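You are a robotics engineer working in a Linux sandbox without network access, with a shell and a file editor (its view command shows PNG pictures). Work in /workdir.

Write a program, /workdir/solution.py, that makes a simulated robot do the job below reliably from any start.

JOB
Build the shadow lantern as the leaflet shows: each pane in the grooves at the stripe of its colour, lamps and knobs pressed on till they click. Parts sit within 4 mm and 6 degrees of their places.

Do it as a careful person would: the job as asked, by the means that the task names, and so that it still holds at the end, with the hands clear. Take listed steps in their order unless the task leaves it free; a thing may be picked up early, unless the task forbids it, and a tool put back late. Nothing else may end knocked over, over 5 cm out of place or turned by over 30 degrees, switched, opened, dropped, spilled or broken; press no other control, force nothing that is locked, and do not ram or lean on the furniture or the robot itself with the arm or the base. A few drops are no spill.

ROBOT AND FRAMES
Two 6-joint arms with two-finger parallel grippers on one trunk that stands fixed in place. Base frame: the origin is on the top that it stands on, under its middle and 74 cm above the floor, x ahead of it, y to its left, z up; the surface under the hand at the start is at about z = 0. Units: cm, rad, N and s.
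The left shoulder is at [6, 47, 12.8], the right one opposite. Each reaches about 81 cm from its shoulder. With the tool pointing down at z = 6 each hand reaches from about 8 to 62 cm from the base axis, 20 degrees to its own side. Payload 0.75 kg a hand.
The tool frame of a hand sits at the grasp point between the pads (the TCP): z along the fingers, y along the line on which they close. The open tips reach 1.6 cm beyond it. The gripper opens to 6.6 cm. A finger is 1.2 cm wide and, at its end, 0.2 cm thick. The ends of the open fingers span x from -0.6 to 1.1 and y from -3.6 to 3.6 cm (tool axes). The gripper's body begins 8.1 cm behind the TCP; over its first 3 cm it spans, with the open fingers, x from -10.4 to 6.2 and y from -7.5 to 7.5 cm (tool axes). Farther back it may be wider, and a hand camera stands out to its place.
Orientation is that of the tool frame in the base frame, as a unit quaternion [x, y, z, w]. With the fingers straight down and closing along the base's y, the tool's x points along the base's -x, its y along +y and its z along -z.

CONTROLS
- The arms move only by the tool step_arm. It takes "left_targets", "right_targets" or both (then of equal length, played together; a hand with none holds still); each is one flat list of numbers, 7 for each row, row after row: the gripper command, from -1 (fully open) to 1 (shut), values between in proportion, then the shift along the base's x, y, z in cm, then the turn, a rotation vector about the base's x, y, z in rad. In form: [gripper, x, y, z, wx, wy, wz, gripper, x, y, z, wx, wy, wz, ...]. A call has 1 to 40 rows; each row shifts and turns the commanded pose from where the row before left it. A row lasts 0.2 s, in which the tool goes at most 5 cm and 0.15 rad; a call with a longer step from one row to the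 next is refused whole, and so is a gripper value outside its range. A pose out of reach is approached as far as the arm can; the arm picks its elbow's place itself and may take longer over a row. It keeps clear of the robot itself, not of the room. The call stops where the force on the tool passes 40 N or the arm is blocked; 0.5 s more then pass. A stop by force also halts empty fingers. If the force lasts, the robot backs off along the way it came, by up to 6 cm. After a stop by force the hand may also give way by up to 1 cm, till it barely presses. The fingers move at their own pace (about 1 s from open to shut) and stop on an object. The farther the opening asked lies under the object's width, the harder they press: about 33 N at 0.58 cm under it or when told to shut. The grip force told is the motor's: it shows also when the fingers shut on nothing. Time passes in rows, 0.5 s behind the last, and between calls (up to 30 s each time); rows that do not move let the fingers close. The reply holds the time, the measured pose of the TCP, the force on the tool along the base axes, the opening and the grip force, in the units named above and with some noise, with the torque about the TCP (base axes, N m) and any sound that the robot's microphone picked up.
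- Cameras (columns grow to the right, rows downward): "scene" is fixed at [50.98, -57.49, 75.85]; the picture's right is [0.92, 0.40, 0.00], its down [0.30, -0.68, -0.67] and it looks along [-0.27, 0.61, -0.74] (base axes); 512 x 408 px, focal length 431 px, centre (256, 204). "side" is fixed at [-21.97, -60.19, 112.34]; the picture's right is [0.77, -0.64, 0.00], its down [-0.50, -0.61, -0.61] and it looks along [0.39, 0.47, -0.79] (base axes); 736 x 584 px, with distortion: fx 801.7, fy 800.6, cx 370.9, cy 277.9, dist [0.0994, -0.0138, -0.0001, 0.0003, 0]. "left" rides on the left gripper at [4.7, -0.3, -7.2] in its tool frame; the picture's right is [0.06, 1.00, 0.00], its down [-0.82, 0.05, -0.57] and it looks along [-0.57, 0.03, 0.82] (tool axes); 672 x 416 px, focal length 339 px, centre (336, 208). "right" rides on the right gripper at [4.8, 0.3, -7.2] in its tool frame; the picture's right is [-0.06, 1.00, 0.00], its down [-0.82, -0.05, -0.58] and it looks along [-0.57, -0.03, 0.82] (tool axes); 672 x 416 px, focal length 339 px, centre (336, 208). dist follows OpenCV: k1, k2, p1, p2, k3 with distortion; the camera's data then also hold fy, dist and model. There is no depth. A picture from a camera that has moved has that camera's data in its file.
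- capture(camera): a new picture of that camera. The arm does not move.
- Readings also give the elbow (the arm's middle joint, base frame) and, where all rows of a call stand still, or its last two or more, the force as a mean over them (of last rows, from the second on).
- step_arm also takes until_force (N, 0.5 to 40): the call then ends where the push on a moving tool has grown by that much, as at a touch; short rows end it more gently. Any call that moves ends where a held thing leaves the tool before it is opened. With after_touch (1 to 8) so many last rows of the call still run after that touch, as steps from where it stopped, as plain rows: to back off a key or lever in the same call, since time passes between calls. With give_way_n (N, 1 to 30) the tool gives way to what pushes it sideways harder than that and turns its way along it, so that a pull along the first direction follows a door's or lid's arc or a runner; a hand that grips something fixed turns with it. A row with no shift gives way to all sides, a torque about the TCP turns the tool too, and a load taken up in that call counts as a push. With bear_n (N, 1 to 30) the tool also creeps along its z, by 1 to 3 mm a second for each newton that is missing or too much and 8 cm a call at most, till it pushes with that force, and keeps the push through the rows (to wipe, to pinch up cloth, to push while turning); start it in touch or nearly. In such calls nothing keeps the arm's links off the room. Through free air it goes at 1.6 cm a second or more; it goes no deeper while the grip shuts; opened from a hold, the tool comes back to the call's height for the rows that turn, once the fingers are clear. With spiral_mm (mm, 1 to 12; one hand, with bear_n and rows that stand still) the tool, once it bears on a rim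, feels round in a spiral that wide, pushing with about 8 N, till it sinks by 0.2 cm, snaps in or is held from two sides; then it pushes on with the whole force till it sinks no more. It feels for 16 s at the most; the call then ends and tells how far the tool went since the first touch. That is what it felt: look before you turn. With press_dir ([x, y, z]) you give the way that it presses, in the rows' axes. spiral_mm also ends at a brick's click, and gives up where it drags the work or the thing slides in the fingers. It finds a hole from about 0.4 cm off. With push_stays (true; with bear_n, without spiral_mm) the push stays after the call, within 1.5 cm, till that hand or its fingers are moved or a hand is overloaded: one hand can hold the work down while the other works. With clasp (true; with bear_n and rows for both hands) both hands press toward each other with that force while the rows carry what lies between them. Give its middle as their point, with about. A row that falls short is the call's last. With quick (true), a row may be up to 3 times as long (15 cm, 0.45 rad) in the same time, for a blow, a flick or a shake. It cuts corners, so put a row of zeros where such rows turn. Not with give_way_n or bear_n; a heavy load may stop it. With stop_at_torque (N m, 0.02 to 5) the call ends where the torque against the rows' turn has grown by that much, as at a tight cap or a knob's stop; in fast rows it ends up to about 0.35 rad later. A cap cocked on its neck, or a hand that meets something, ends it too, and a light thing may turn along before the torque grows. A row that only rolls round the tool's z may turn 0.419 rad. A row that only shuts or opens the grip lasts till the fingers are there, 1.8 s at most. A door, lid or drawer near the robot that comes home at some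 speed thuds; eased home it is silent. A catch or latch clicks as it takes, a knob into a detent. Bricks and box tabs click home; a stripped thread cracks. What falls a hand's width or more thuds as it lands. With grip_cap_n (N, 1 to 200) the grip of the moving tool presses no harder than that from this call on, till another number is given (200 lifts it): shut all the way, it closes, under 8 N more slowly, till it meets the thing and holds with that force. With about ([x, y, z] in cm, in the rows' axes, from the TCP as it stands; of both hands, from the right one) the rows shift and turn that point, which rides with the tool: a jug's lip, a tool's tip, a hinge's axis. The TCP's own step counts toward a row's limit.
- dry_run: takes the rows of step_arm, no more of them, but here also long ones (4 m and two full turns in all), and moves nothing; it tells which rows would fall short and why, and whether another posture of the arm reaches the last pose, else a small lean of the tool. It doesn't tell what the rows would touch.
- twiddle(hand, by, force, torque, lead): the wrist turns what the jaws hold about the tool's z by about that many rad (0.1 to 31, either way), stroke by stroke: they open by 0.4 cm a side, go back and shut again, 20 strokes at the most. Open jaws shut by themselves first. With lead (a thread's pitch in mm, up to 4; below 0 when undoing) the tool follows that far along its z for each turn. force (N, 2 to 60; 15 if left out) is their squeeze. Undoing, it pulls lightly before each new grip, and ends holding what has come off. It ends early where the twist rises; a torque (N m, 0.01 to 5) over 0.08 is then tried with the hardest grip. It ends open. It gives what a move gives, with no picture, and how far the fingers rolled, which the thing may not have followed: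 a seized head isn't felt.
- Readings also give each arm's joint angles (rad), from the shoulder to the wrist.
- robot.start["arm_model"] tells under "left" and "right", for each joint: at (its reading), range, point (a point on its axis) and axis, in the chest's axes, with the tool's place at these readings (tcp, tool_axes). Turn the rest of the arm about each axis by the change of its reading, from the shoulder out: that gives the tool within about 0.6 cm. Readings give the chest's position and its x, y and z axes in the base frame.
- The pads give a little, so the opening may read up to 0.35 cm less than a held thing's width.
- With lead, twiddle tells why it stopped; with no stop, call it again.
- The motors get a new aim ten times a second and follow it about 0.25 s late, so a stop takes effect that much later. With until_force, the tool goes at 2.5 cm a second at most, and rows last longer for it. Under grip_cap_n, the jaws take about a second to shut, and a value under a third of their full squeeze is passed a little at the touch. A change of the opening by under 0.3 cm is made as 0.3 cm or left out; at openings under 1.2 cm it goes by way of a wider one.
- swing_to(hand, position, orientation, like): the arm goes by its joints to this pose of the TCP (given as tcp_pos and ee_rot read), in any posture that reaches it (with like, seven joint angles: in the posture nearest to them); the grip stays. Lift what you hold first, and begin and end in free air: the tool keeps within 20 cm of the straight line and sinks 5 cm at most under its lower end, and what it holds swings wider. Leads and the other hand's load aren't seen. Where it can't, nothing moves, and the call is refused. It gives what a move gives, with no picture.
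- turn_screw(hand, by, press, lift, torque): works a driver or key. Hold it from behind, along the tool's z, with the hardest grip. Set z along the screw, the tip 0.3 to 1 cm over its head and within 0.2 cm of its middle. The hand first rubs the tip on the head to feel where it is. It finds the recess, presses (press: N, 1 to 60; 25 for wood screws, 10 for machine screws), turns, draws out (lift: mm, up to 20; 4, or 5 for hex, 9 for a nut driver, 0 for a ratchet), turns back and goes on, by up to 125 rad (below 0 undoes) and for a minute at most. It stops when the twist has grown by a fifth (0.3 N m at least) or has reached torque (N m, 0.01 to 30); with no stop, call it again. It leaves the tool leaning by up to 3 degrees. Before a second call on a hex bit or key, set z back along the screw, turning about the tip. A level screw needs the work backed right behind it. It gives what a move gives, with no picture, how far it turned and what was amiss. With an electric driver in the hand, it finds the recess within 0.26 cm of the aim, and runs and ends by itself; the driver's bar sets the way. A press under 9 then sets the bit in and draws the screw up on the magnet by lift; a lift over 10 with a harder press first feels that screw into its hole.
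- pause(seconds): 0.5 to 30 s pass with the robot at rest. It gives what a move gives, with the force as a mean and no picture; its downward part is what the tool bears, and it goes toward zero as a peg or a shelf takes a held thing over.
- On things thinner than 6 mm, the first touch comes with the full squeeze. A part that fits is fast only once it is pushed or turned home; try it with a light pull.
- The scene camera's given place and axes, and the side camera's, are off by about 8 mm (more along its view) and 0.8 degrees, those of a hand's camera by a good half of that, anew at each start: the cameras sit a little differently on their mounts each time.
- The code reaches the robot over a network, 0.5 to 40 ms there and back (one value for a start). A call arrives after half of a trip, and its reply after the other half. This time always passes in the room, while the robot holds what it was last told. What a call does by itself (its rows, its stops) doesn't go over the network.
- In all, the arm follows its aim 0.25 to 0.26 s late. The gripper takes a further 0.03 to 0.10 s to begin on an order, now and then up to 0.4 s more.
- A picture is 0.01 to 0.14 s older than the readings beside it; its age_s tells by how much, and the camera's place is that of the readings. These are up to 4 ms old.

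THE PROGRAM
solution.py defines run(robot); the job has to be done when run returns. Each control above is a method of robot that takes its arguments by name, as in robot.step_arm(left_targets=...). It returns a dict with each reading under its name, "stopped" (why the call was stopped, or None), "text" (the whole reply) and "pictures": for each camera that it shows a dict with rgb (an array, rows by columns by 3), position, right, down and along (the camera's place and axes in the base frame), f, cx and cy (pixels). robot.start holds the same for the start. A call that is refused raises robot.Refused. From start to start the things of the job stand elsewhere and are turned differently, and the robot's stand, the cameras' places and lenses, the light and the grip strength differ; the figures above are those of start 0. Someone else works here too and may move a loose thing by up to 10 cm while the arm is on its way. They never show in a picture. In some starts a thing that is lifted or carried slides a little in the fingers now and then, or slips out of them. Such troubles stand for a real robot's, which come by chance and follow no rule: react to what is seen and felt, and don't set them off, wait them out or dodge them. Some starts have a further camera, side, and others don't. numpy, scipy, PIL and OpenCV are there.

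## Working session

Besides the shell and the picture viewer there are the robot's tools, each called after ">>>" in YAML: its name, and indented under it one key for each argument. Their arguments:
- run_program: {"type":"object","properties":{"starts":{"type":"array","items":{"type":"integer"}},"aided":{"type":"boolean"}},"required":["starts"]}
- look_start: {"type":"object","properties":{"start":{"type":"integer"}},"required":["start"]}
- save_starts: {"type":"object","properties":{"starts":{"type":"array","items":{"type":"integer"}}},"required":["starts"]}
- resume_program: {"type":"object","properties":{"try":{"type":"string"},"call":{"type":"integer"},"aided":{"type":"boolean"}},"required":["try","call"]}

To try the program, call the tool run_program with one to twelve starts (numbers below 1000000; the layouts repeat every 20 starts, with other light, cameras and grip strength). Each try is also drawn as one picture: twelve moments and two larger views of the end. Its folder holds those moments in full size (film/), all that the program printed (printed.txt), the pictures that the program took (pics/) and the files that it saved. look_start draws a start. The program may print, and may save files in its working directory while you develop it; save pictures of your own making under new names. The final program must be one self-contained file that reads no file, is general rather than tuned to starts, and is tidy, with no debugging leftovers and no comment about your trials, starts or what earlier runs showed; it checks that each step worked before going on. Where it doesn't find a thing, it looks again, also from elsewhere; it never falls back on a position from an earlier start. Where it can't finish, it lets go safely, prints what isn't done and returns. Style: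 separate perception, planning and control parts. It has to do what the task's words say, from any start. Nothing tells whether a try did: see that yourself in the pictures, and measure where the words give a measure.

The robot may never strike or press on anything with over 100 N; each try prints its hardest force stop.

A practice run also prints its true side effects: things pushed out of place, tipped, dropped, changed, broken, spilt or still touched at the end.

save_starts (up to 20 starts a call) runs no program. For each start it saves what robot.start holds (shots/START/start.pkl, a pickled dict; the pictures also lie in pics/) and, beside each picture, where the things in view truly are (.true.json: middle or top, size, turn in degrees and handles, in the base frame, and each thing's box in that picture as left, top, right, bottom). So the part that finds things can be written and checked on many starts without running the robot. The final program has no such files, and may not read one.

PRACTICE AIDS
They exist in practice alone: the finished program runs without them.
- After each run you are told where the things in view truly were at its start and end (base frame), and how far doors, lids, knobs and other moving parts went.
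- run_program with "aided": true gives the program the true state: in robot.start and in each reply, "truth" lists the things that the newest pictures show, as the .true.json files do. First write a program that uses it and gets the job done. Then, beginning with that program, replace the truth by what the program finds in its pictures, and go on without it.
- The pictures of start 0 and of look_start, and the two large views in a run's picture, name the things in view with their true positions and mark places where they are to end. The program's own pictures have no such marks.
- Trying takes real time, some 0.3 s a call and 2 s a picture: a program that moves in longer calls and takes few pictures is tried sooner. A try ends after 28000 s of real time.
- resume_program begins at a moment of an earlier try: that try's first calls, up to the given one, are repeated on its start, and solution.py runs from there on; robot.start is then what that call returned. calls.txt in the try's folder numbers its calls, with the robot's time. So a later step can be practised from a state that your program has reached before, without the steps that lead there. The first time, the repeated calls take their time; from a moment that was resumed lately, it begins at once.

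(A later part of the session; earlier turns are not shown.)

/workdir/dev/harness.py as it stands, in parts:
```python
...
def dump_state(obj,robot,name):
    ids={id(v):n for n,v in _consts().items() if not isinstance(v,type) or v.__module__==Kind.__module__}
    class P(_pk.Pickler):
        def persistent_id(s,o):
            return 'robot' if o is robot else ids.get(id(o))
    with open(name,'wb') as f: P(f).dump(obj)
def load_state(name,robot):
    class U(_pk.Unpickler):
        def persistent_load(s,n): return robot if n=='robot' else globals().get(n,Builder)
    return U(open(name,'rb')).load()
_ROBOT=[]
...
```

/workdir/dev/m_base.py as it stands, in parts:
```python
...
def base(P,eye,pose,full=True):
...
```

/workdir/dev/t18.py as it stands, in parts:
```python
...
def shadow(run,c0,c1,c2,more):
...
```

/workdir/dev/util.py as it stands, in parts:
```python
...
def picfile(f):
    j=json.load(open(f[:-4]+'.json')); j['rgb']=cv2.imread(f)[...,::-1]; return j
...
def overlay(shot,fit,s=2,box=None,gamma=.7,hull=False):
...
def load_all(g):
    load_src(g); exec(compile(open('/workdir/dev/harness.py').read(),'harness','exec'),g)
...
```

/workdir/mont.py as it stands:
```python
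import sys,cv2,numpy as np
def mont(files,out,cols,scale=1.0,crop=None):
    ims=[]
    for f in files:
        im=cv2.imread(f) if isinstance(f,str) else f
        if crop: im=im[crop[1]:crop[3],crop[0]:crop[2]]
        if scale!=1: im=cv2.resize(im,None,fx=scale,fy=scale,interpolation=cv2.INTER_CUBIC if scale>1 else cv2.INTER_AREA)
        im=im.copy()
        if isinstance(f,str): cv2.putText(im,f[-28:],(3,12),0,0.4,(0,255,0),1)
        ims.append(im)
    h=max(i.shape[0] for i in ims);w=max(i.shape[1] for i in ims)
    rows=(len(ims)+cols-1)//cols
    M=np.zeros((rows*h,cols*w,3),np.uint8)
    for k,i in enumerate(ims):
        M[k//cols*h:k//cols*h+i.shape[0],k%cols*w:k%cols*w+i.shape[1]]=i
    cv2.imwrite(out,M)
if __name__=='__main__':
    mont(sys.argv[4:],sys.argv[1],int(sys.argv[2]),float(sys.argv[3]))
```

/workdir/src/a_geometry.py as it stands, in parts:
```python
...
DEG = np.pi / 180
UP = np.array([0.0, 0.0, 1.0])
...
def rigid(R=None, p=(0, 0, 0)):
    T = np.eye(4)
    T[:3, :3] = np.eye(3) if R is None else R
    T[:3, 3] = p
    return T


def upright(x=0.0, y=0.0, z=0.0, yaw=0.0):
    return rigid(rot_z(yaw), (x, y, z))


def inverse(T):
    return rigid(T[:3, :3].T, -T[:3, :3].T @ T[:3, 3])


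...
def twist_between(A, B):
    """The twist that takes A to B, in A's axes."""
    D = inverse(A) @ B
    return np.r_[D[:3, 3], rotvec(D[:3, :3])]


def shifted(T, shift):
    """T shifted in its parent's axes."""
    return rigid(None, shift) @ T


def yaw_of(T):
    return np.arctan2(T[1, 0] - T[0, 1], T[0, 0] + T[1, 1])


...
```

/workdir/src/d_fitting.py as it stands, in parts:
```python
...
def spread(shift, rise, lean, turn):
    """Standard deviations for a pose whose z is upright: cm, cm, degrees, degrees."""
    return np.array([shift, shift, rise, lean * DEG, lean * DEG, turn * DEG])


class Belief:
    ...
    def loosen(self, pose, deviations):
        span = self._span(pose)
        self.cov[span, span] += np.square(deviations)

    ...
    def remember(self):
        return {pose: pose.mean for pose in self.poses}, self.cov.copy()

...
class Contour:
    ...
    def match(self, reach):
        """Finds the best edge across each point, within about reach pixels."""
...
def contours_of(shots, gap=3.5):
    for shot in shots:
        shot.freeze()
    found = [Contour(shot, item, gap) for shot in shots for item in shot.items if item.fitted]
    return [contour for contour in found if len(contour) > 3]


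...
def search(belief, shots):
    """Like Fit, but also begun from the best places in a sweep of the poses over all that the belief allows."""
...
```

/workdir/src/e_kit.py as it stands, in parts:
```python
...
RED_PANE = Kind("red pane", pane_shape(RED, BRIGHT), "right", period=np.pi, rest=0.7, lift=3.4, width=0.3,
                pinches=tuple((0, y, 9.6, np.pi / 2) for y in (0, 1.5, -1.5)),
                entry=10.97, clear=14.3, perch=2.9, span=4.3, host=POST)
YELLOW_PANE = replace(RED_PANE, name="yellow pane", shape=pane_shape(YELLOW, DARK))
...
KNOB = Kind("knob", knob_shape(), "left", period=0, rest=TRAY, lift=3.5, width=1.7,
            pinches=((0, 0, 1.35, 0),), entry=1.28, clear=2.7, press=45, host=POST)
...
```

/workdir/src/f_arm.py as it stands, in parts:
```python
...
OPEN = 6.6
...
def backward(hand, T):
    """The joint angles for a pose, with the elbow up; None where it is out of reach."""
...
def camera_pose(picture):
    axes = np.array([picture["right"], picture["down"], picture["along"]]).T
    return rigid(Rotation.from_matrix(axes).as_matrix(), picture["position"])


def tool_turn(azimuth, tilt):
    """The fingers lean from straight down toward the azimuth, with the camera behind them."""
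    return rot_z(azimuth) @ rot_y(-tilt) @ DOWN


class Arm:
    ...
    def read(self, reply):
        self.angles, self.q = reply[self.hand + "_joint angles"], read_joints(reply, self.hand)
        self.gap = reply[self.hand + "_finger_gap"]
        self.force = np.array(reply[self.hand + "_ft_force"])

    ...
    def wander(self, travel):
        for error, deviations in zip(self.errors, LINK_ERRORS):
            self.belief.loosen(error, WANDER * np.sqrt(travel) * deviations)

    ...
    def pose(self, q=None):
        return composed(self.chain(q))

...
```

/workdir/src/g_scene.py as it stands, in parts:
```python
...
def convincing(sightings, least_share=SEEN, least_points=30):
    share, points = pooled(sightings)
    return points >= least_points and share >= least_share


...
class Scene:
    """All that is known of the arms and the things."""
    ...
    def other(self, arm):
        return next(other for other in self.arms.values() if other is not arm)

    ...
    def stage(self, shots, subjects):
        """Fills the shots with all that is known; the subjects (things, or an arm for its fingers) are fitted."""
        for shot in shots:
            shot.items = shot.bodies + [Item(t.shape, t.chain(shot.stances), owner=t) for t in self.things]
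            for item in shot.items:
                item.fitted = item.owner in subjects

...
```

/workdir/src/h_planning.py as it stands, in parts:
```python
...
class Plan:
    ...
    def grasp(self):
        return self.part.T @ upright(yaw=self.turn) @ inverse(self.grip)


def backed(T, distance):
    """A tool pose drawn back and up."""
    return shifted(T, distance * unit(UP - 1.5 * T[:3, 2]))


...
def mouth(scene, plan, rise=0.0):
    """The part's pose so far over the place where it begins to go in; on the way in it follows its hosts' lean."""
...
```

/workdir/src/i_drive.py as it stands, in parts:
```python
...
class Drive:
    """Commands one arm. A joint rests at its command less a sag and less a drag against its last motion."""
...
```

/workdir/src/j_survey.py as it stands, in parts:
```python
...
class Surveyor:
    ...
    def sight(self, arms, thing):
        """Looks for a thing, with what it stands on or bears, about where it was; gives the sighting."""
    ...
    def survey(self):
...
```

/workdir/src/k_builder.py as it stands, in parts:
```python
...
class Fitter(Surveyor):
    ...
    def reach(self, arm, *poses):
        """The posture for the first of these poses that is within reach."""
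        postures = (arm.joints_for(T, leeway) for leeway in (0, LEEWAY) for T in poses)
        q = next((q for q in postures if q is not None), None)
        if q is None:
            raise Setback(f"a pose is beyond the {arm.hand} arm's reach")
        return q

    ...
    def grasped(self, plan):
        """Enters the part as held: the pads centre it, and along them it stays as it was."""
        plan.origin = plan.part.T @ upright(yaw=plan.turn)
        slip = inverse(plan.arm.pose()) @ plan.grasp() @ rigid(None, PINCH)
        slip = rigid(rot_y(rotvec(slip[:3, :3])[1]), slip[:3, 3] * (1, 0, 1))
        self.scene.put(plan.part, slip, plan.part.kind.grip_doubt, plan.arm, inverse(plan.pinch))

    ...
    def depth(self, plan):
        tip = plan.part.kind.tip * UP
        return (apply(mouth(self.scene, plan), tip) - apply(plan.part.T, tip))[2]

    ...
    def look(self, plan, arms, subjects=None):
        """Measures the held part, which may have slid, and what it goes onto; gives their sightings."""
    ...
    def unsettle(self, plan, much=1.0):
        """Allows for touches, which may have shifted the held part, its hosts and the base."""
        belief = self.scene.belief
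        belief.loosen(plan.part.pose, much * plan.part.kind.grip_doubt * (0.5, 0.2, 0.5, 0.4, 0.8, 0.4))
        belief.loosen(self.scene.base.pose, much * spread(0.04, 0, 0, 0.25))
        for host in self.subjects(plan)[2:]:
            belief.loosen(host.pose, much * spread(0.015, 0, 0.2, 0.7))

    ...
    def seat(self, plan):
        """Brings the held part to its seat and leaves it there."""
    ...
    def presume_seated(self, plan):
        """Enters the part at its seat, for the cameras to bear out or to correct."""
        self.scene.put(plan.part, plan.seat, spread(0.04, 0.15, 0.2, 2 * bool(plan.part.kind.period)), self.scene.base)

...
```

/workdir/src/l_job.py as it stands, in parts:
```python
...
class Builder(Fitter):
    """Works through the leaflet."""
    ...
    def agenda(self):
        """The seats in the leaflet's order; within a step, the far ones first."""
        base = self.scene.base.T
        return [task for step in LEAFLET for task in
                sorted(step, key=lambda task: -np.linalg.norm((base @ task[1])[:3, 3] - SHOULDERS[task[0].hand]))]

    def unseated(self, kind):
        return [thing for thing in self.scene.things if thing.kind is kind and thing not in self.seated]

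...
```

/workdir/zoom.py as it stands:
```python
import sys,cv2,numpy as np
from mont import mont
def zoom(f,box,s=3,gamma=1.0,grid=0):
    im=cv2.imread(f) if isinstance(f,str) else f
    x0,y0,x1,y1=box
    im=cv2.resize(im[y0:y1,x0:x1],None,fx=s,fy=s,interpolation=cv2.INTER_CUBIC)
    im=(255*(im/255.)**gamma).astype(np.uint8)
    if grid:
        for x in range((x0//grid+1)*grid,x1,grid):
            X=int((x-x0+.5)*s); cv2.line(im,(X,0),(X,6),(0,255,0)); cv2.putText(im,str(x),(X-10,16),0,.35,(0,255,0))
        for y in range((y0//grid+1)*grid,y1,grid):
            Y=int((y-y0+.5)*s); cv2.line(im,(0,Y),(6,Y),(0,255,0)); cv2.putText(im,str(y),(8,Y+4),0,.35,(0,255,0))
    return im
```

View /workdir/v/a.png

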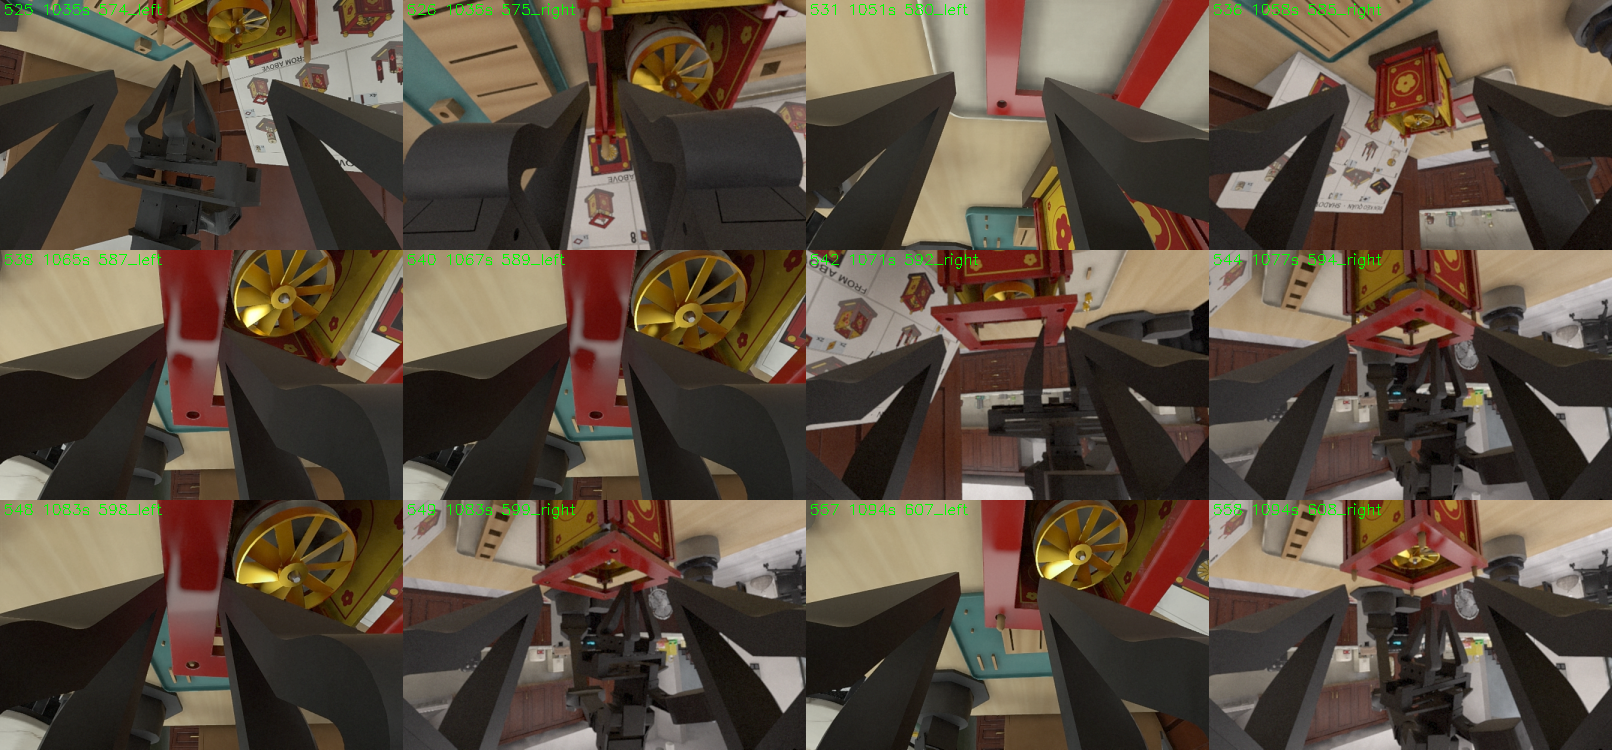

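```bash
cd /workdir; nproc; ls runs/054_start1020/pics | head -8; ls shots | head -30 | tr '\n' ' '; cat > dev/shadow.py <<'E'
"""Replays a try that has no log from its pictures alone: shadow.py RUN STARTLOGRUN [from-state] [last call]"""
from util import *; load_all(globals())
RUN=glob.glob(f'/workdir/runs/{sys.argv[1]}')[0]; OUT=os.environ.get('OUT','/tmp/shadow'); os.makedirs(OUT,exist_ok=True)
calls=[l.split() for l in open(RUN+'/calls.txt')]; caps=[int(c[0]) for c in calls if c[3]=='capture']
files=sorted((f for f in glob.glob(RUN+'/pics/*.png') if not os.path.basename(f).startswith('000_')),key=lambda f:int(os.path.basename(f).split('_')[0]))[-len(caps):]
class Fake:
    Refused=Exception; first=0; clock=0; truth=[]; k=0
    @property
    def n(s): return caps[s.k-1]
    def hand(s,d=0): return files[s.k+d].split('_')[-1][:-4]
    def pair(s,d=0): return caps[s.k+d+1]==caps[s.k+d]+1
    def capture(s,camera):
        assert camera==s.hand(),('diverged',camera,files[s.k],caps[s.k]); s.lastfile=files[s.k]; s.k+=1
        return {'pictures':{camera:picfile(s.lastfile)}}
rb=Fake(); rb.start=pickle.load(open(glob.glob(f'/workdir/runs/{sys.argv[2]}')[0]+'/log.pkl','rb'))[0]; _ROBOT[:]=[rb]
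def q_of(arm,d=0): return backward(arm.hand,camera_pose(picfile(files[rb.k+d]))@inverse(arm.nominal_mount))
def follow(s,path,pace=0): s.arm.q=path[-1]
def fingers(s,gap,squeeze=0): s.arm.gap=gap
Drive.follow,Drive.fingers=follow,fingers
def snap(arm):
    d=next(d for d in range(20) if rb.hand(d)==arm.hand); arm.q=q_of(arm,d)
def infer(job,kind,seat):
    sc=job.scene; arm=sc.arms[rb.hand()]; T=arm.pose(q_of(arm)); best=[]; turns=np.arange(0,6.28,kind.period or 20*DEG)
    for part in job.unseated(kind):
      for retreat in (0,.25,.45):
        for (x,y,z,az),tilt,turn in itertools.product(kind.pinches,range(0,61,5),turns):
            p=Plan(arm,part,turn,rigid(tool_turn(az,tilt*DEG),(x,y,z))@upright(z=-retreat),seat,kind.lift,0)
            e=twist_between(T,backed(p.grasp(),6)); best.append((np.linalg.norm(e*(1,1,1,30,30,30))+3*retreat,tilt,p))
    e,tilt,p=min(best,key=lambda b:b[0]); print(kind.name,arm.hand,'tilt',tilt,'miss %.2f'%e,seat[:3,3],'call',caps[rb.k]); return p
def part_replay(job,kind,seat):
    sc=job.scene; job.memory=sc.belief.remember(); job.plan=plan=infer(job,kind,seat); arm=plan.arm; other=sc.other(arm); part=plan.part
    snap(other); other.gap=6.6; arm.gap=kind.opening
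    while rb.hand()==arm.hand: job.sight([arm],part)
    arm.q=job.reach(arm,plan.grasp()); arm.gap=kind.width-(.17 if kind is KNOB else .08); job.grasped(plan); arm.q=job.reach(arm,shifted(arm.pose(),plan.lift*UP))
    job.sight([other],sc.base)
    T=arm.pose(q_of(arm))@part.on_parent; turns=np.arange(0,6.28,kind.period or 20*DEG)
    plan.seat=min((seat@upright(yaw=t) for t in turns),key=lambda s:np.linalg.norm(twist_between(sc.base.T@s,T)[3:]))
    sc.belief.loosen(part.pose,.5*kind.grip_doubt); sc.belief.loosen(sc.base.pose,spread(.05,0,0,.3)); job.look(plan,[arm]); first=True
    while True:
        if not rb.pair():
            if rb.hand()==arm.hand and not first: job.unsettle(plan,2); arm.wander(1)
            first=False; job.look(plan,[sc.arms[rb.hand()]]); continue
        for d in (0,1): sc.arms[rb.hand(d)].q=q_of(sc.arms[rb.hand(d)],d)
        if np.linalg.norm((part.T-sc.base.T@plan.seat)[:3,3])>1.6 and job.depth(plan)>-.5 and (part.T-sc.base.T@plan.seat)[2,3]>kind.entry+1.5 or kind.entry<3 and job.depth(plan)<-1.6 or away(job,plan): break
        if kind.wide and job.depth(plan)>.4: job.look(plan,job.drives,[part])
        else: job.unsettle(plan); job.look(plan,job.drives)
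    arm.gap=min(OPEN,kind.width+3) if kind not in (RED_PANE,YELLOW_PANE) else kind.release; job.presume_seated(plan); s=job.sight(job.drives,part); print('  confirm',np.round(s,2),twist_between(plan.seat,part.on_parent))
    bar=[s]
    while not convincing(bar): bar.append(job.sight([sc.arms[rb.hand()]],part))
    job.seated.append(part); print('  == done',rb.n,part.middle,'base',sc.base.T[:3,3],round(np.degrees(yaw_of(sc.base.T)),2))
def away(job,plan):
    T=job.scene.base.T@plan.seat@inverse(plan.part.on_parent)
    return min(np.linalg.norm((backed(T,w)-plan.arm.pose())[:3,3]) for w in (3,4,5))<1.0 and not (plan.part.kind.entry>3 and np.linalg.norm((plan.part.T-mouth(job.scene,plan))[:3,3])<2)
if __name__=='__main__':
    if len(sys.argv)>3 and sys.argv[3]!='0': job,rb.k,todo=load_state(f'{OUT}/{sys.argv[3]}.pkl',rb)
    else:
        job=Builder(rb); job.survey(); todo=job.agenda(); dump_state((job,rb.k,todo),rb,f'{OUT}/{rb.n}.pkl')
    while todo and rb.n<int(sys.argv[4]):
        part_replay(job,*todo.pop(0)); dump_state((job,rb.k,todo),rb,f'{OUT}/{rb.n}.pkl')
E
cat dev/p; (timeout 560 dev/p -u dev/shadow.py 054_start1020 055_start1020 0 550 > /tmp/shadow.txt 2>&1); cut -c1-200 /tmp/shadow.txt | grep -v "^   " | tail -70
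```

```text
2
000_left.json
000_left.png
000_right.json
000_right.png
000_scene.json
000_scene.png
000_side.json
000_side.png
0 1 10 11 12 13 14 15 16 17 18 19 2 3 300 301 302 303 304 305 306 307 308 309 310 311 312 313 314 315 #!/bin/bash
cd /workdir; export OMP_NUM_THREADS=1 OPENBLAS_NUM_THREADS=1 PYTHONPATH=$PYTHONPATH:/workdir/dev; exec python3 "$@"
  spot right drum [[0.97, 154.0]] [ 27.781 -34.863   3.93 ]
  spot left base [[0.93, 306.0], [0.91, 47.0], [1.0, 18.0], [0.94, 16.0]] [31.072 -4.715  1.881]
  look left [[0.95, 138.0], [0.99, 165.0], [0.71, 7.0]] doubt 0.059 grip [-0.103 -0.023  0.184  0.007  0.002 -0.   ] off [-0.1 -0.5  6.9 -3.1 -1.5  1.1]
  confirm [  0.92 365.  ] [-0.008  0.016 -0.066 -0.001  0.001 -0.   ]
  == done 177 [31.113 -4.687  8.418] base [31.097 -4.675 -0.096] 170.76
vane wheel right tilt 0 miss 0.85 [ 0.    0.   12.08] call 181
  spot left base [[0.96, 269.0], [1.0, 7.0], [0.96, 125.0], [0.78, 5.0], [0.0, 0.0]] [31.104 -4.676  1.884]
  look left [[0.94, 72.0], [0.94, 171.0], [0.0, 0.0]] doubt 0.060 grip [ 0.086  0.009  0.065 -0.01   0.018 -0.   ] off [ -0.9  -0.2   5.3 -13.8  12.6   0.9]
  spot left right vane wheel [[1.0, 417.0], [0.85, 13.0], [0.95, 156.0], [0.93, 228.0], [0.0, 0.0], [0.0, 0.0]] [31.189 -4.711 12.297]
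  confirm [  0.93 228.  ] [-0.008  0.027 -0.094 -0.001  0.    -0.   ]
  == done 208 [31.189 -4.711 12.297] base [31.177 -4.67  -0.113] 170.78
post left tilt 40 miss 0.46 [-4.91  4.91  0.69] call 212
  spot left post [[0.0, 0.0], [1.0, 89.0], [0.83, 114.0], [0.97, 122.0], [1.0, 24.0]] [39.4    9.964  8.109]
  spot right base [[0.93, 228.0], [1.0, 4.0], [0.92, 87.0], [0.98, 60.0], [0.0, 0.0], [0.0, 0.0]] [31.139 -4.594  1.892]
  look left [[0.92, 89.0], [0.0, 0.0]] doubt 0.701 grip [ 0.092  0.002  0.392 -0.003 -0.008  0.001] off [ 0.5  1.3  4.3 10.3  4.2  9.4]
  look left [[0.93, 89.0], [0.0, 0.0]] doubt 0.698 grip [ 0.076  0.002  0.418 -0.004 -0.005  0.   ] off [-0.2  0.6 10.   2.  -3.   1.3]
  spot left right post [[0.95, 310.0], [0.0, 0.0], [0.97, 132.0], [1.0, 31.0], [0.67, 6.0], [0.0, 0.0], [0.94, 301.0]] [ 35.145 -10.304   7.985]
  confirm [  0.94 301.  ] [ 0.01   0.024  0.006  0.    -0.001 -0.007]
  == done 244 [ 35.145 -10.304   7.985] base [31.051 -4.628 -0.106] 170.54
post left tilt 20 miss 0.40 [4.91 4.91 0.69] call 248
  spot left post [[1.0, 7.0], [1.0, 114.0], [0.0, 0.0], [0.0, 0.0]] [39.49  14.798  8.138]
  look right [[0.94, 197.0], [0.92, 307.0]] doubt 0.048 grip [-0.448 -0.001 -0.55  -0.005  0.012 -0.006] off [ 0.3  0.3  8.3 -5.1  3.4  0.9]
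  spot left right post [[0.92, 316.0], [1.0, 6.0], [0.97, 47.0], [0.98, 90.0], [0.0, 0.0], [0.71, 10.0], [0.94, 395.0], [0.95, 332.0]] [25.434 -8.544  8.019]
  confirm [  0.95 332.  ] [ 0.009  0.017  0.001 -0.     0.001 -0.002]
  == done 280 [25.434 -8.544  8.019] base [31.026 -4.487 -0.123] 170.61
post left tilt 20 miss 0.48 [-4.91 -4.91  0.69] call 284
  spot left post [[0.96, 27.0], [0.99, 102.0], [0.0, 0.0]] [39.471 19.835  8.129]
  look right [[1.0, 94.0], [1.0, 228.0]] doubt 0.032 grip [-0.31  -0.015 -0.749 -0.013  0.006  0.008] off [ -2.3  -2.6  11.3 -27.9   4.8  -7.3]
  spot left right post [[1.0, 337.0], [0.62, 8.0], [0.97, 328.0], [0.93, 158.0], [0.91, 11.0], [0.0, 0.0], [0.91, 170.0], [0.98, 170.0], [0.91, 238.0]] [36.652 -0.42   7.988]
  confirm [  0.91 238.  ] [-0.008 -0.001  0.005 -0.    -0.001  0.005]
  == done 320 [36.652 -0.42   7.988] base [30.986 -4.477 -0.119] 170.85
post left tilt 5 miss 0.45 [ 4.91 -4.91  0.69] call 324
  spot left post [[1.0, 51.0], [0.98, 107.0]] [39.373 24.833  8.158]
  spot left right post [[0.94, 462.0], [0.0, 0.0], [0.96, 196.0], [0.77, 64.0], [1.0, 12.0], [0.0, 0.0], [0.98, 61.0], [0.96, 353.0], [0.96, 227.0], [0.99, 360.0]] [26.974  1.122  7.971]
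  confirm [  0.99 360.  ] [-0.024 -0.017 -0.039  0.001  0.001 -0.001]
  == done 352 [26.974  1.122  7.971] base [31.009 -4.53  -0.13 ] 170.73
red pane right tilt 35 miss 0.30 [-0.   -4.91  2.4 ] call 357
  spot left base [[0.99, 186.0], [0.75, 4.0], [0.92, 53.0], [0.95, 56.0], [0.0, 0.0], [0.0, 0.0], [0.93, 43.0], [0.91, 152.0], [0.96, 157.0], [0.97, 171.0]] [30.969 -4.602  1.884]
  look right [[0.84, 37.0], [0.0, 0.0], [1.0, 20.0], [0.0, 0.0]] doubt 0.466 grip [-0.08  -0.006 -0.037 -0.     0.018  0.003] off [-7.8 -0.5 28.7 -2.9 38.2 -3.1]
  look right [[0.84, 37.0], [0.0, 0.0], [1.0, 9.0], [0.0, 0.0]] doubt 0.456 grip [-0.087 -0.008 -0.042  0.     0.018  0.003] off [-2.   1.  22.8 -6.6 19.   4.1]
  look left [[0.99, 309.0], [0.94, 52.0], [0.95, 113.0], [0.99, 162.0]] doubt 0.046 grip [-0.215 -0.007 -0.008  0.001 -0.008 -0.002] off [ 2.   0.1 23.6 -8.   2.5  5.3]
  look left [[0.99, 198.0], [0.94, 63.0], [0.98, 194.0], [0.96, 118.0]] doubt 0.034 grip [-0.214 -0.003 -0.027  0.    -0.01  -0.002] off [ 2.2  0.3 23.8 -7.1  1.8  3.5]
  look left right [[0.95, 213.0]] doubt 0.079 grip [-0.214 -0.003 -0.025  0.    -0.01  -0.002] off [ 0.8  0.  -7.  -0.9  0.2 -2.2]
  confirm [  0.75 106.  ] [-0.02   0.017 -0.072  0.    -0.001  0.004]
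  == done 397 [31.795  0.291  7.592] base [30.94  -4.572 -0.095] 170.86
yellow pane right tilt 10 miss 0.59 [-4.91  0.    2.4 ] call 401
  spot right yellow pane [[1.0, 49.0], [0.96, 47.0], [0.99, 111.0], [1.0, 157.0]] [ 29.87  -23.379   6.039]
  spot left base [[0.99, 163.0], [0.99, 75.0], [0.75, 4.0], [1.0, 7.0], [0.95, 57.0], [0.0, 0.0], [0.0, 0.0], [0.94, 44.0], [0.91, 152.0], [0.93, 93.0], [0.95, 171.0]] [30.986 -4.566  1.898]
  look left [[0.98, 296.0], [0.0, 0.0], [0.86, 81.0], [0.96, 89.0]] doubt 0.048 grip [ 0.01  -0.014  0.365  0.006  0.074 -0.003] off [  0.6   1.5  19.2 -30.9  11.4  -0.1]
  look left right [[0.99, 277.0]] doubt 0.043 grip [ 0.039 -0.007  0.332  0.003  0.072 -0.002] off [ 0.4  0.9 -7.5 -1.1 -0.7  4.4]
  confirm [ 0.74 93.  ] [ 0.032  0.009 -0.067 -0.001  0.002 -0.   ]
  == done 439 [35.889 -5.3    7.547] base [30.952 -4.529 -0.117] 170.92
yellow pane right tilt 5 miss 0.28 [4.91 0.   2.4 ] call 443
  spot right yellow pane [[1.0, 61.0], [0.99, 97.0], [1.0, 33.0]] [ 39.841 -23.395   6.006]
  look right [[0.94, 32.0], [1.0, 46.0], [0.0, 0.0], [0.91, 22.0]] doubt 0.556 grip [ 0.002  0.02   0.018  0.001 -0.002  0.001] off [-2.  -3.6 39.7  0.7 -1.8  1.7]
  look right [[0.97, 32.0], [1.0, 44.0], [0.0, 0.0], [0.72, 42.0]] doubt 0.551 grip [ 0.002  0.021  0.019  0.001 -0.001  0.   ] off [ 0.2  0.6 26.8  0.7  0.1 -2.8]
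  look left [[1.0, 238.0], [0.0, 0.0], [0.97, 69.0], [0.98, 80.0]] doubt 0.034 grip [ 0.079 -0.002  0.358  0.001 -0.045 -0.002] off [ 1.2  5.1 19.8 42.8 -5.5 -3. ]
  look left right [[0.99, 233.0]] doubt 0.054 grip [ 0.064 -0.003  0.365  0.001 -0.044 -0.001] off [-0.6 -0.3 -7.2 -0.4 -0.5 -0.6]
  confirm [ 0.96 74.  ] [ 0.034  0.025 -0.024 -0.001  0.003  0.002]
  == done 483 [26.197 -3.663  7.65 ] base [30.97  -4.505 -0.096] 170.45
red pane right tilt 10 miss 0.65 [0.   4.91 2.4 ] call 487
  spot right red pane [[1.0, 82.0], [0.96, 48.0]] [ 34.824 -23.383   5.956]
  look left right [[0.92, 261.0]] doubt 0.067 grip [-0.083 -0.002 -0.144  0.002 -0.009 -0.001] off [ 0.5 -0.  -7.  -4.9 -1.4  3. ]
  confirm [ 0.6 89. ] [-0.031  0.04  -0.043 -0.002 -0.002 -0.004]
  == done 526 [30.303 -9.313  7.561] base [31.071 -4.491 -0.149] 170.37
top frame left tilt 10 miss 0.38 [ 0.    0.   13.47] call 531
  spot left top frame [[0.94, 180.0]] [24.366 12.836  1.603]
  look left [[0.89, 101.0], [0.0, 0.0], [0.89, 9.0], [0.0, 0.0], [0.0, 0.0], [0.0, 0.0]] doubt 0.232 grip [ 0.032  0.016  0.135 -0.009  0.014 -0.006] off [-1.2 -2.1  4.1  9.5 -5.  -6.8]
  confirm [  0.62 405.  ] [ 0.02   0.027 -0.025 -0.     0.001 -0.003]
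  == done 558 [31.051 -4.29  13.695] base [31.092 -4.241 -0.14 ] 170.79
```

```bash
cd /workdir; n=$(grep -n "^top frame" /tmp/shadow.txt | cut -d: -f1); tail -n +$n /tmp/shadow.txt | cut -c1-420; timeout 200 dev/p -u dev/shadow.py 054_start1020 055_start1020 558 560 2>&1 | cut -c1-330 | head -24
```

```text
top frame left tilt 10 miss 0.38 [ 0.    0.   13.47] call 531
  spot left top frame [[0.94, 180.0]] [24.366 12.836  1.603]
      jump 3/50      jump 1/45      jump -0/44  spot right base [[0.96, 116.0], [1.0, 27.0], [0.85, 19.0], [1.0, 81.0], [0.59, 30.0], [1.0, 4.0], [0.5, 4.0], [0.85, 56.0], [0.0, 0.0], [0.0, 0.0], [0.78, 116.0], [0.6, 147.0], [0.68, 26.0], [0.28, 87.0]] [31.11  -4.587  1.843]
      jump 2/9  look left [[0.93, 101.0], [0.0, 0.0], [0.64, 30.0], [0.0, 0.0], [0.0, 0.0], [0.0, 0.0]] doubt 0.240 grip [ 0.039  0.016  0.129 -0.009  0.014 -0.006] off [-4.1 -3.9 21.5  3.6 -3.7 -5.9]
  look left [[0.89, 101.0], [0.0, 0.0], [0.89, 9.0], [0.0, 0.0], [0.0, 0.0], [0.0, 0.0]] doubt 0.232 grip [ 0.032  0.016  0.135 -0.009  0.014 -0.006] off [-1.2 -2.1  4.1  9.5 -5.  -6.8]
      jump! 30/22  look right [[0.85, 254.0], [0.0, 0.0], [0.91, 70.0], [0.99, 53.0], [0.61, 19.0], [0.0, 0.0]] doubt 0.054 grip [ 0.569  0.02  -0.026 -0.009  0.024 -0.009] off [ 2.2  0.3  1.6 18.  -2.2  3.9]
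      jump 0/20      jump 2/25  look right [[0.75, 222.0], [0.0, 0.0], [0.81, 68.0], [0.78, 104.0], [0.95, 94.0], [0.83, 28.0]] doubt 0.038 grip [ 0.619  0.02  -0.028 -0.009  0.025 -0.009] off [ 2.4  0.8  1.5 19.  -2.9  0.7]
      jump 20/26  look left right [[0.75, 318.0]] doubt 0.054 grip [ 0.728  0.012  0.002 -0.01   0.021 -0.003] off [ 0.5  1.7 -7.7  1.3  0.6  3.6]
      jump -2/31      jump -6/63      jump -2/31      jump 2/62      jump -16/31      jump -9/58      jump 4/31      jump 1/50      jump -1/31      jump -1/49  spot left right top frame [[0.0, 0.0], [1.0, 4.0], [0.64, 72.0], [0.47, 64.0], [0.0, 0.0], [0.5, 14.0], [0.07, 16.0], [0.49, 136.0], [0.0, 0.0], [0.0, 0.0], [0.81, 45.0], [0.81, 87.0], [1.0, 72.0], [0.83, 12.0], [0.62, 405.0]] [31.051 -4.29  13.695]
  confirm [  0.62 405.  ] [ 0.02   0.027 -0.025 -0.     0.001 -0.003]
  == done 558 [31.051 -4.29  13.695] base [31.092 -4.241 -0.14 ] 170.79
knob left tilt 30 miss 0.94 [-4.91  4.91 14.22] call 562
  spot left knob [[0.82, 53.0]] [24.425 25.902  1.618]
      jump 3/47      jump 5/43      jump 6/43  spot right base [[0.98, 116.0], [0.8, 5.0], [0.6, 5.0], [1.0, 61.0], [0.75, 16.0], [0.75, 4.0], [0.0, 0.0], [0.77, 31.0], [0.0, 0.0], [0.0, 0.0], [0.77, 97.0], [0.56, 123.0], [0.44, 9.0], [0.34, 59.0], [0.64, 137.0]] [31.074 -4.178  1.856]
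  look left [[0.96, 33.0], [0.0, 0.0], [0.71, 16.0]] doubt 0.214 grip [-0.01   0.003  0.096 -0.    -0.003  0.   ] off [-0.6 -0.8 13.5  7.3  7.3  2.3]
  look left [[0.99, 33.0], [0.0, 0.0], [0.44, 6.0]] doubt 0.220 grip [-0.01   0.005  0.1    0.    -0.005 -0.   ] off [ 0.1 -0.5  2.9 10.1  5.6  3.7]
      jump 1/21  look right [[0.69, 21.0], [0.99, 97.0], [0.85, 144.0]] doubt 0.079 grip [-0.003  0.005  0.086  0.    -0.007 -0.   ] off [-0.7  2.2  6.1  6.9  6.   6.2]
  look right [[0.54, 13.0], [0.0, 0.0], [0.85, 71.0]] doubt 0.079 grip [-0.003  0.005  0.086  0.    -0.007 -0.   ] off [-0.7  2.1  6.1  6.8  6.1  5.6]
  look right [[0.79, 19.0], [0.0, 5.0], [0.92, 94.0]] doubt 0.063 grip [-0.001  0.005  0.081  0.    -0.007 -0.   ] off [-0.9  2.6  6.1  6.8  5.2  5.5]
      jump -0/14      jump -0/13  look left right [[0.87, 52.0], [0.0, 7.0], [0.79, 102.0]] doubt 0.062 grip [-0.     0.006  0.091  0.001 -0.007 -0.   ] off [-0.   2.9  6.3  7.4  0.3  1.6]
  look left [[0.99, 33.0], [0.0, 0.0], [0.84, 7.0]] doubt 0.216 grip [-0.007  0.009  0.104  0.001 -0.009 -0.001] off [-0.   1.   5.9  3.3  0.8  0.3]
  look right [[0.69, 26.0], [0.0, 0.0], [0.87, 54.0]] doubt 0.065 grip [-0.008  0.009  0.107  0.001 -0.006 -0.   ] off [-0.4  2.1  3.6 12.1  3.8 -1.2]
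      jump! 12/9  look right [[0.79, 29.0], [0.0, 0.0], [0.99, 67.0]] doubt 0.094 grip [-0.267  0.012  0.138  0.001  0.008 -0.   ] off [ 0.4  0.   4.7 24.9 10.5 -0. ]
      jump! 12/8  look right [[0.94, 18.0], [0.0, 0.0], [0.88, 65.0]] doubt 0.075 grip [ 0.146  0.014 -0.076  0.001 -0.    -0.   ] off [-1.1  4.4  4.6 16.3  8.8 -0.8]
      jump 4/10      jump 2/12  look left right [[0.77, 52.0], [0.0, 0.0], [0.82, 77.0]] doubt 0.062 grip [ 0.055  0.014 -0.042  0.003 -0.027 -0.001] off [ -0.4  -1.4   9.7 -29.9   0.2  -2.1]
      jump 0/8  look right [[0.08, 11.0], [1.0, 154.0], [0.93, 108.0]] doubt 0.060 grip [ 0.058  0.014 -0.047  0.003 -0.029 -0.001] off [ -0.4  -1.4   9.7 -30.1  -0.6  -0.6]
      jump -3/9      jump -6/92      jump 2/9      jump 2/88      jump -0/9      jump -1/83      jump -1/9      jump -4/71      jump -2/68      jump -1/65      jump -0/53      jump 1/36  spot left right knob [[0.92, 258.0], [0.15, 62.0], [1.0, 6.0], [1.0, 62.0], [0.38, 55.0], [0.75, 8.0], [0.0, 0.0], [0.84, 53.0], [0.0, 0.0], [0
  confirm [0. 0.] [0. 0. 0. 0. 0. 0.]
      jump! 13/10      jump 5/14      jump 3/10      jump 3/13  spot left knob [[0.0, 0.0], [0.0, 0.0], [0.0, 0.0], [0.0, 0.0], [0.0, 0.0], [0.0, 0.0], [0.0, 0.0], [0.0, 0.0], [0.0, 0.0], [0.0, 0.0], [0.42, 7.0], [0.0, 0.0], [0.0, 0.0], [0.0, 0.0], [0.93, 54.0], [0.57, 42.0]] [ 35.552 -10.261  15.737]
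  == done 633 [ 35.552 -10.261  15.737] base [31.06  -4.325 -0.158] 170.55
```

```bash
cd /workdir; cat > dev/q2.py <<'E'
import sys,os; sys.argv=[sys.argv[0],'054_start1020','055_start1020']
exec(open('/workdir/dev/shadow.py').read().split("if __name__")[0])
job,rb.k,todo=load_state(f'{OUT}/526.pkl',rb); ims=[]
orig=Scene.study
def study(self,shots,subjects,method=Fit):
    held=job.plan.part.held
    if held and rb.n in(538,540,542,544):
        self.stage(shots,subjects); cs=contours_of(shots)
        for c in cs: c.match(1.5)
        ims.append(overlay(shots[0],cs,2,(170,0,672,300) if shots[0].arm.hand=='left' else (150,0,500,200)).copy())
    r=orig(self,shots,subjects,method)
    if held and rb.n in(538,540,542,544):
        self.stage(shots,subjects); cs=contours_of(shots)
        for c in cs: c.match(1.5)
        ims.append(overlay(shots[0],cs,2,(170,0,672,300) if shots[0].arm.hand=='left' else (150,0,500,200)).copy())
    return r
Scene.study=study
part_replay(job,*todo.pop(0))
mont([cv2.resize(i,None,fx=.75,fy=.75,interpolation=cv2.INTER_AREA) for i in ims[:2]]+ims[4:],'v/a.png',2)
E
dev/p dev/q2.py | cut -c1-100 | head -3
```

```text
top frame left tilt 10 miss 0.38 [ 0.    0.   13.47] call 531
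  spot left top frame [[0.94, 180.0]] [24.366 12.836  1.603]
      jump 3/50      jump 1/45      jump -0/44  spot right base [[0.96, 116.0], [1.0, 27.0], [0.85, 
```

View /workdir/v/a.png

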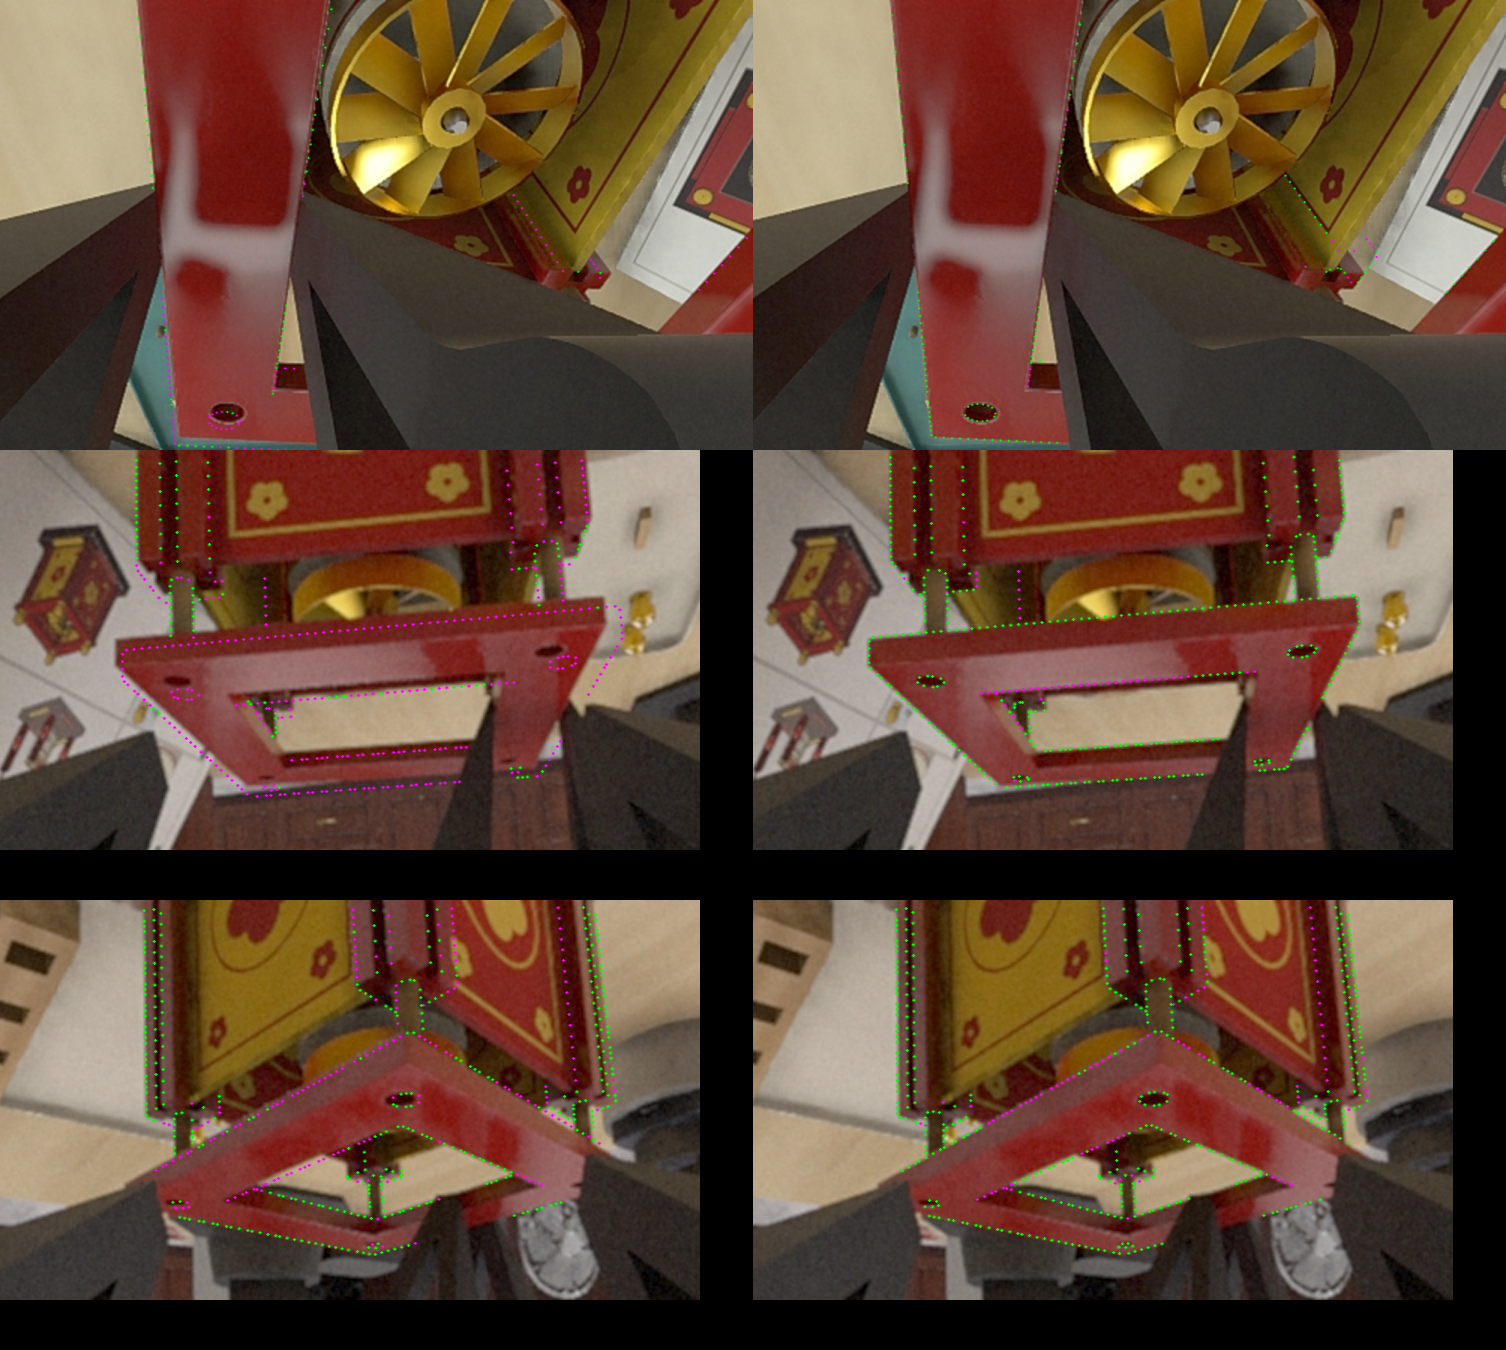

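```bash
cd /workdir; ls -d runs/04[0-9]_* runs/05* | awk -F_ '{print $1}' | uniq -c | tr '\n' ' '; ls runs/*/log.pkl | wc -l; cat > dev/q3.py <<'E'
import re,glob,sys,numpy as np,collections
N=collections.Counter()
for d in sorted(sum((glob.glob(f'/workdir/runs/{a}*') for a in sys.argv[1:]),[])):
    try: L=open(d+'/out.txt').read().split('\n')
    except OSError: continue
    N['runs']+=1; prev=None
    for i,l in enumerate(L):
        if ' cost ' in l: k=l.split(' left')[0].split(' right')[0]; hand='left' if ' left ' in l else 'right'; prev=None
        m=re.search(r'look (left right|left|right) (\[\[.*\]\]) doubt ([\d.]+) grip \[(.*?)\] off \[(.*?)\]',l)
        if not m: continue
        g=np.array(m[4].split(),float); off=np.array(m[5].split(),float); who='pair' if ' ' in m[1] else 'own' if m[1]==hand else 'other'; N[who]+=1
        if 'jump!' in l:
            N[who,'jump']+=1
            if who=='other': print(d[-13:],k,who,re.findall(r'jump!? -?\d+/\d+',l),m[2][:70],'dgrip',(g-prev[0]).round(2)[[0,2,4]],'doff',(off-prev[1])[:3].round(1),'| own',own[:90])
        if who=='own': own=m[2]
        prev=g,off
print(N)
E
dev/p dev/q3.py 04 05 | cut -c1-330; cat dev/rp.py; ls -t dev | head -20
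```

```text
      1 runs/040       8 runs/041       1 runs/042      10 runs/043       1 runs/044       1 runs/045      10 runs/046       1 runs/048      10 runs/049       2 runs/050       1 runs/051       1 runs/052       1 runs/053      10 runs/054       2 runs/055 122
/041_start711 top frame other ['jump! 41/26'] [[0.81, 317.0], [1.0, 4.0], [0.97, 67.0], [0.88, 85.0], [0.95, 28.0],  dgrip [-0.1  -0.15 -0.  ] doff [ 1.3 -1.6  0.9] | own [[0.94, 147.0], [0.0, 0.0], [0.0, 0.0], [0.0, 0.0], [0.0, 0.0], [1.0, 4.0]]
/041_start803 yellow pane other ['jump! 32/21', 'jump 3/18'] [[0.99, 239.0], [0.0, 0.0], [0.89, 64.0], [0.86, 112.0]] dgrip [ 0.12 -0.04  0.  ] doff [ 1.5 -2.1  1.1] | own [[0.92, 38.0], [1.0, 13.0], [0.88, 32.0], [0.0, 0.0]]
049_start1007 spindle other ['jump! 17/11'] [[1.0, 71.0], [0.99, 488.0]] dgrip [-0.21  0.19 -0.01] doff [ 1.6  2.9 -1. ] | own [[0.88, 88.0], [1.0, 278.0]]
049_start1012 post other ['jump! 24/15'] [[1.0, 137.0], [0.99, 277.0]] dgrip [ 0.   -0.12 -0.03] doff [ 0.2 -3.4  0.9] | own [[0.73, 169.0], [1.0, 102.0]]
049_start1015 lamp other ['jump! 11/8', 'jump 5/33'] [[0.99, 14.0], [0.89, 431.0]] dgrip [ 0.26 -0.03  0.02] doff [-1.3 -3.1 -0.6] | own [[0.83, 29.0], [0.98, 278.0]]
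049_start1015 top frame other ['jump! 33/25', 'jump 2/14', 'jump 1/25'] [[0.83, 295.0], [0.0, 0.0], [0.0, 0.0], [0.88, 66.0], [0.55, 22.0], [0 dgrip [-0.28 -0.12 -0.  ] doff [ 0.7 -2.8  0.8] | own [[0.92, 130.0], [0.0, 0.0], [0.0, 0.0], [0.0, 0.0], [0.0, 0.0], [0.65, 19.0]]
/049_start929 post other ['jump! 29/22'] [[0.98, 242.0], [0.97, 365.0]] dgrip [-0.12 -0.24 -0.02] doff [-0.2 -3.6  4.4] | own [[0.96, 141.0], [1.0, 10.0]]
055_start1020 top frame other ['jump! 79/21', 'jump -4/24'] [[0.81, 234.0], [0.0, 0.0], [0.75, 57.0], [0.81, 97.0], [0.9, 90.0], [ dgrip [0.5  0.09 0.01] doff [ 1.5  4.9 -0.3] | own [[0.92, 101.0], [0.0, 0.0], [0.8, 9.0], [0.0, 0.0], [0.0, 0.0], [0.0, 0.0]]
055_start1020 top frame other ['jump! 20/18', 'jump 2/25'] [[0.88, 185.0], [0.0, 0.0], [0.88, 108.0], [0.96, 71.0], [0.81, 26.0], dgrip [-0.21 -0.22 -0.01] doff [ 0.3 -1.3  4.5] | own [[0.92, 101.0], [0.0, 0.0], [0.8, 9.0], [0.0, 0.0], [0.0, 0.0], [0.0, 0.0]]
Counter({'own': 722, 'other': 654, 'pair': 155, 'runs': 25, ('other', 'jump'): 9, ('own', 'jump'): 6, ('pair', 'jump'): 1})
# rp.py RUN [patch]: exact replay of a logged try with the sources in SRCDIR; logs the strain of each accepted fit
from util import *
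import io,contextlib,time,inspect as _insp
src=os.environ.get('SRCDIR','src')
for f in sorted(glob.glob(f'/workdir/{src}/*.py')): exec(compile(open(f).read(),f,'exec'),globals())
exec(compile(open('/workdir/dev/harness.py').read(),'harness','exec'),globals())
exec(open('/workdir/dev/x_fault.py').read().split('@experiment')[0],globals())
class Exact(Replay):
    n=0; first=0; clock=0
    def _next(s,name):
        e=s.log[s.k]; assert e[1]==name,(s.k,e[1],name); s.k+=1; s.n=s.k; s.truth=e[3].get('truth') or s.truth; return e[3]
    def step_arm(s,**kw): return s._next('step_arm')
    def swing_to(s,**kw): return s._next('swing_to')
    def capture(s,camera):
        assert s.log[s.k][1]=='capture',s.k
        r=Replay.capture(s,camera); s.n=s.k; s.truth=r.get('truth') or s.truth; return r
class Refused(Exception): pass
Exact.Refused=Refused
def mark(*a): pass
rec=[]; _acc=Belief.accept
def accept(self,fit):
    fr=[f.function for f in _insp.stack()[1:6]]; n=14*6+12
    arm=np.r_[0:96]; t=fit.twists[arm]; a=t@np.linalg.solve(self.cov[np.ix_(arm,arm)],t)
    rec.append((robot.n,fr[1],fr[2],fit.strain,a,sum(len(c) for c in fit.contours),sorted({getattr(getattr(c.item.owner,'kind',None),'name','arm') for c in fit.contours}))); _acc(self,fit)
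Belief.accept=accept
if __name__=='__main__':
  for run_ in sys.argv[1:]:
    robot=Exact(run_); _ROBOT[:]=[robot]; rec.clear(); t=time.time(); buf=io.StringIO()
    try:
        with contextlib.redirect_stdout(buf): (Faulty if 'FAULT' in open(f'runs/{run_}/out.txt').read() else Builder)(robot).build()
    except BaseException as e: print('ended',repr(e))
    print(run_,robot.k,len(robot.log),time.time()-t); pickle.dump(rec,open(f'/tmp/rp_{run_}.pkl','wb'))
q3.py
q2.py
shadow.py
q1.py
pv.py
x_first.py
t20.py
t19.py
t18.py
peek.py
t17.py
around.py
ends.py
t16.py
t15.py
t14.py
x_slot.py
t12.py
t13.py
t11.py
```

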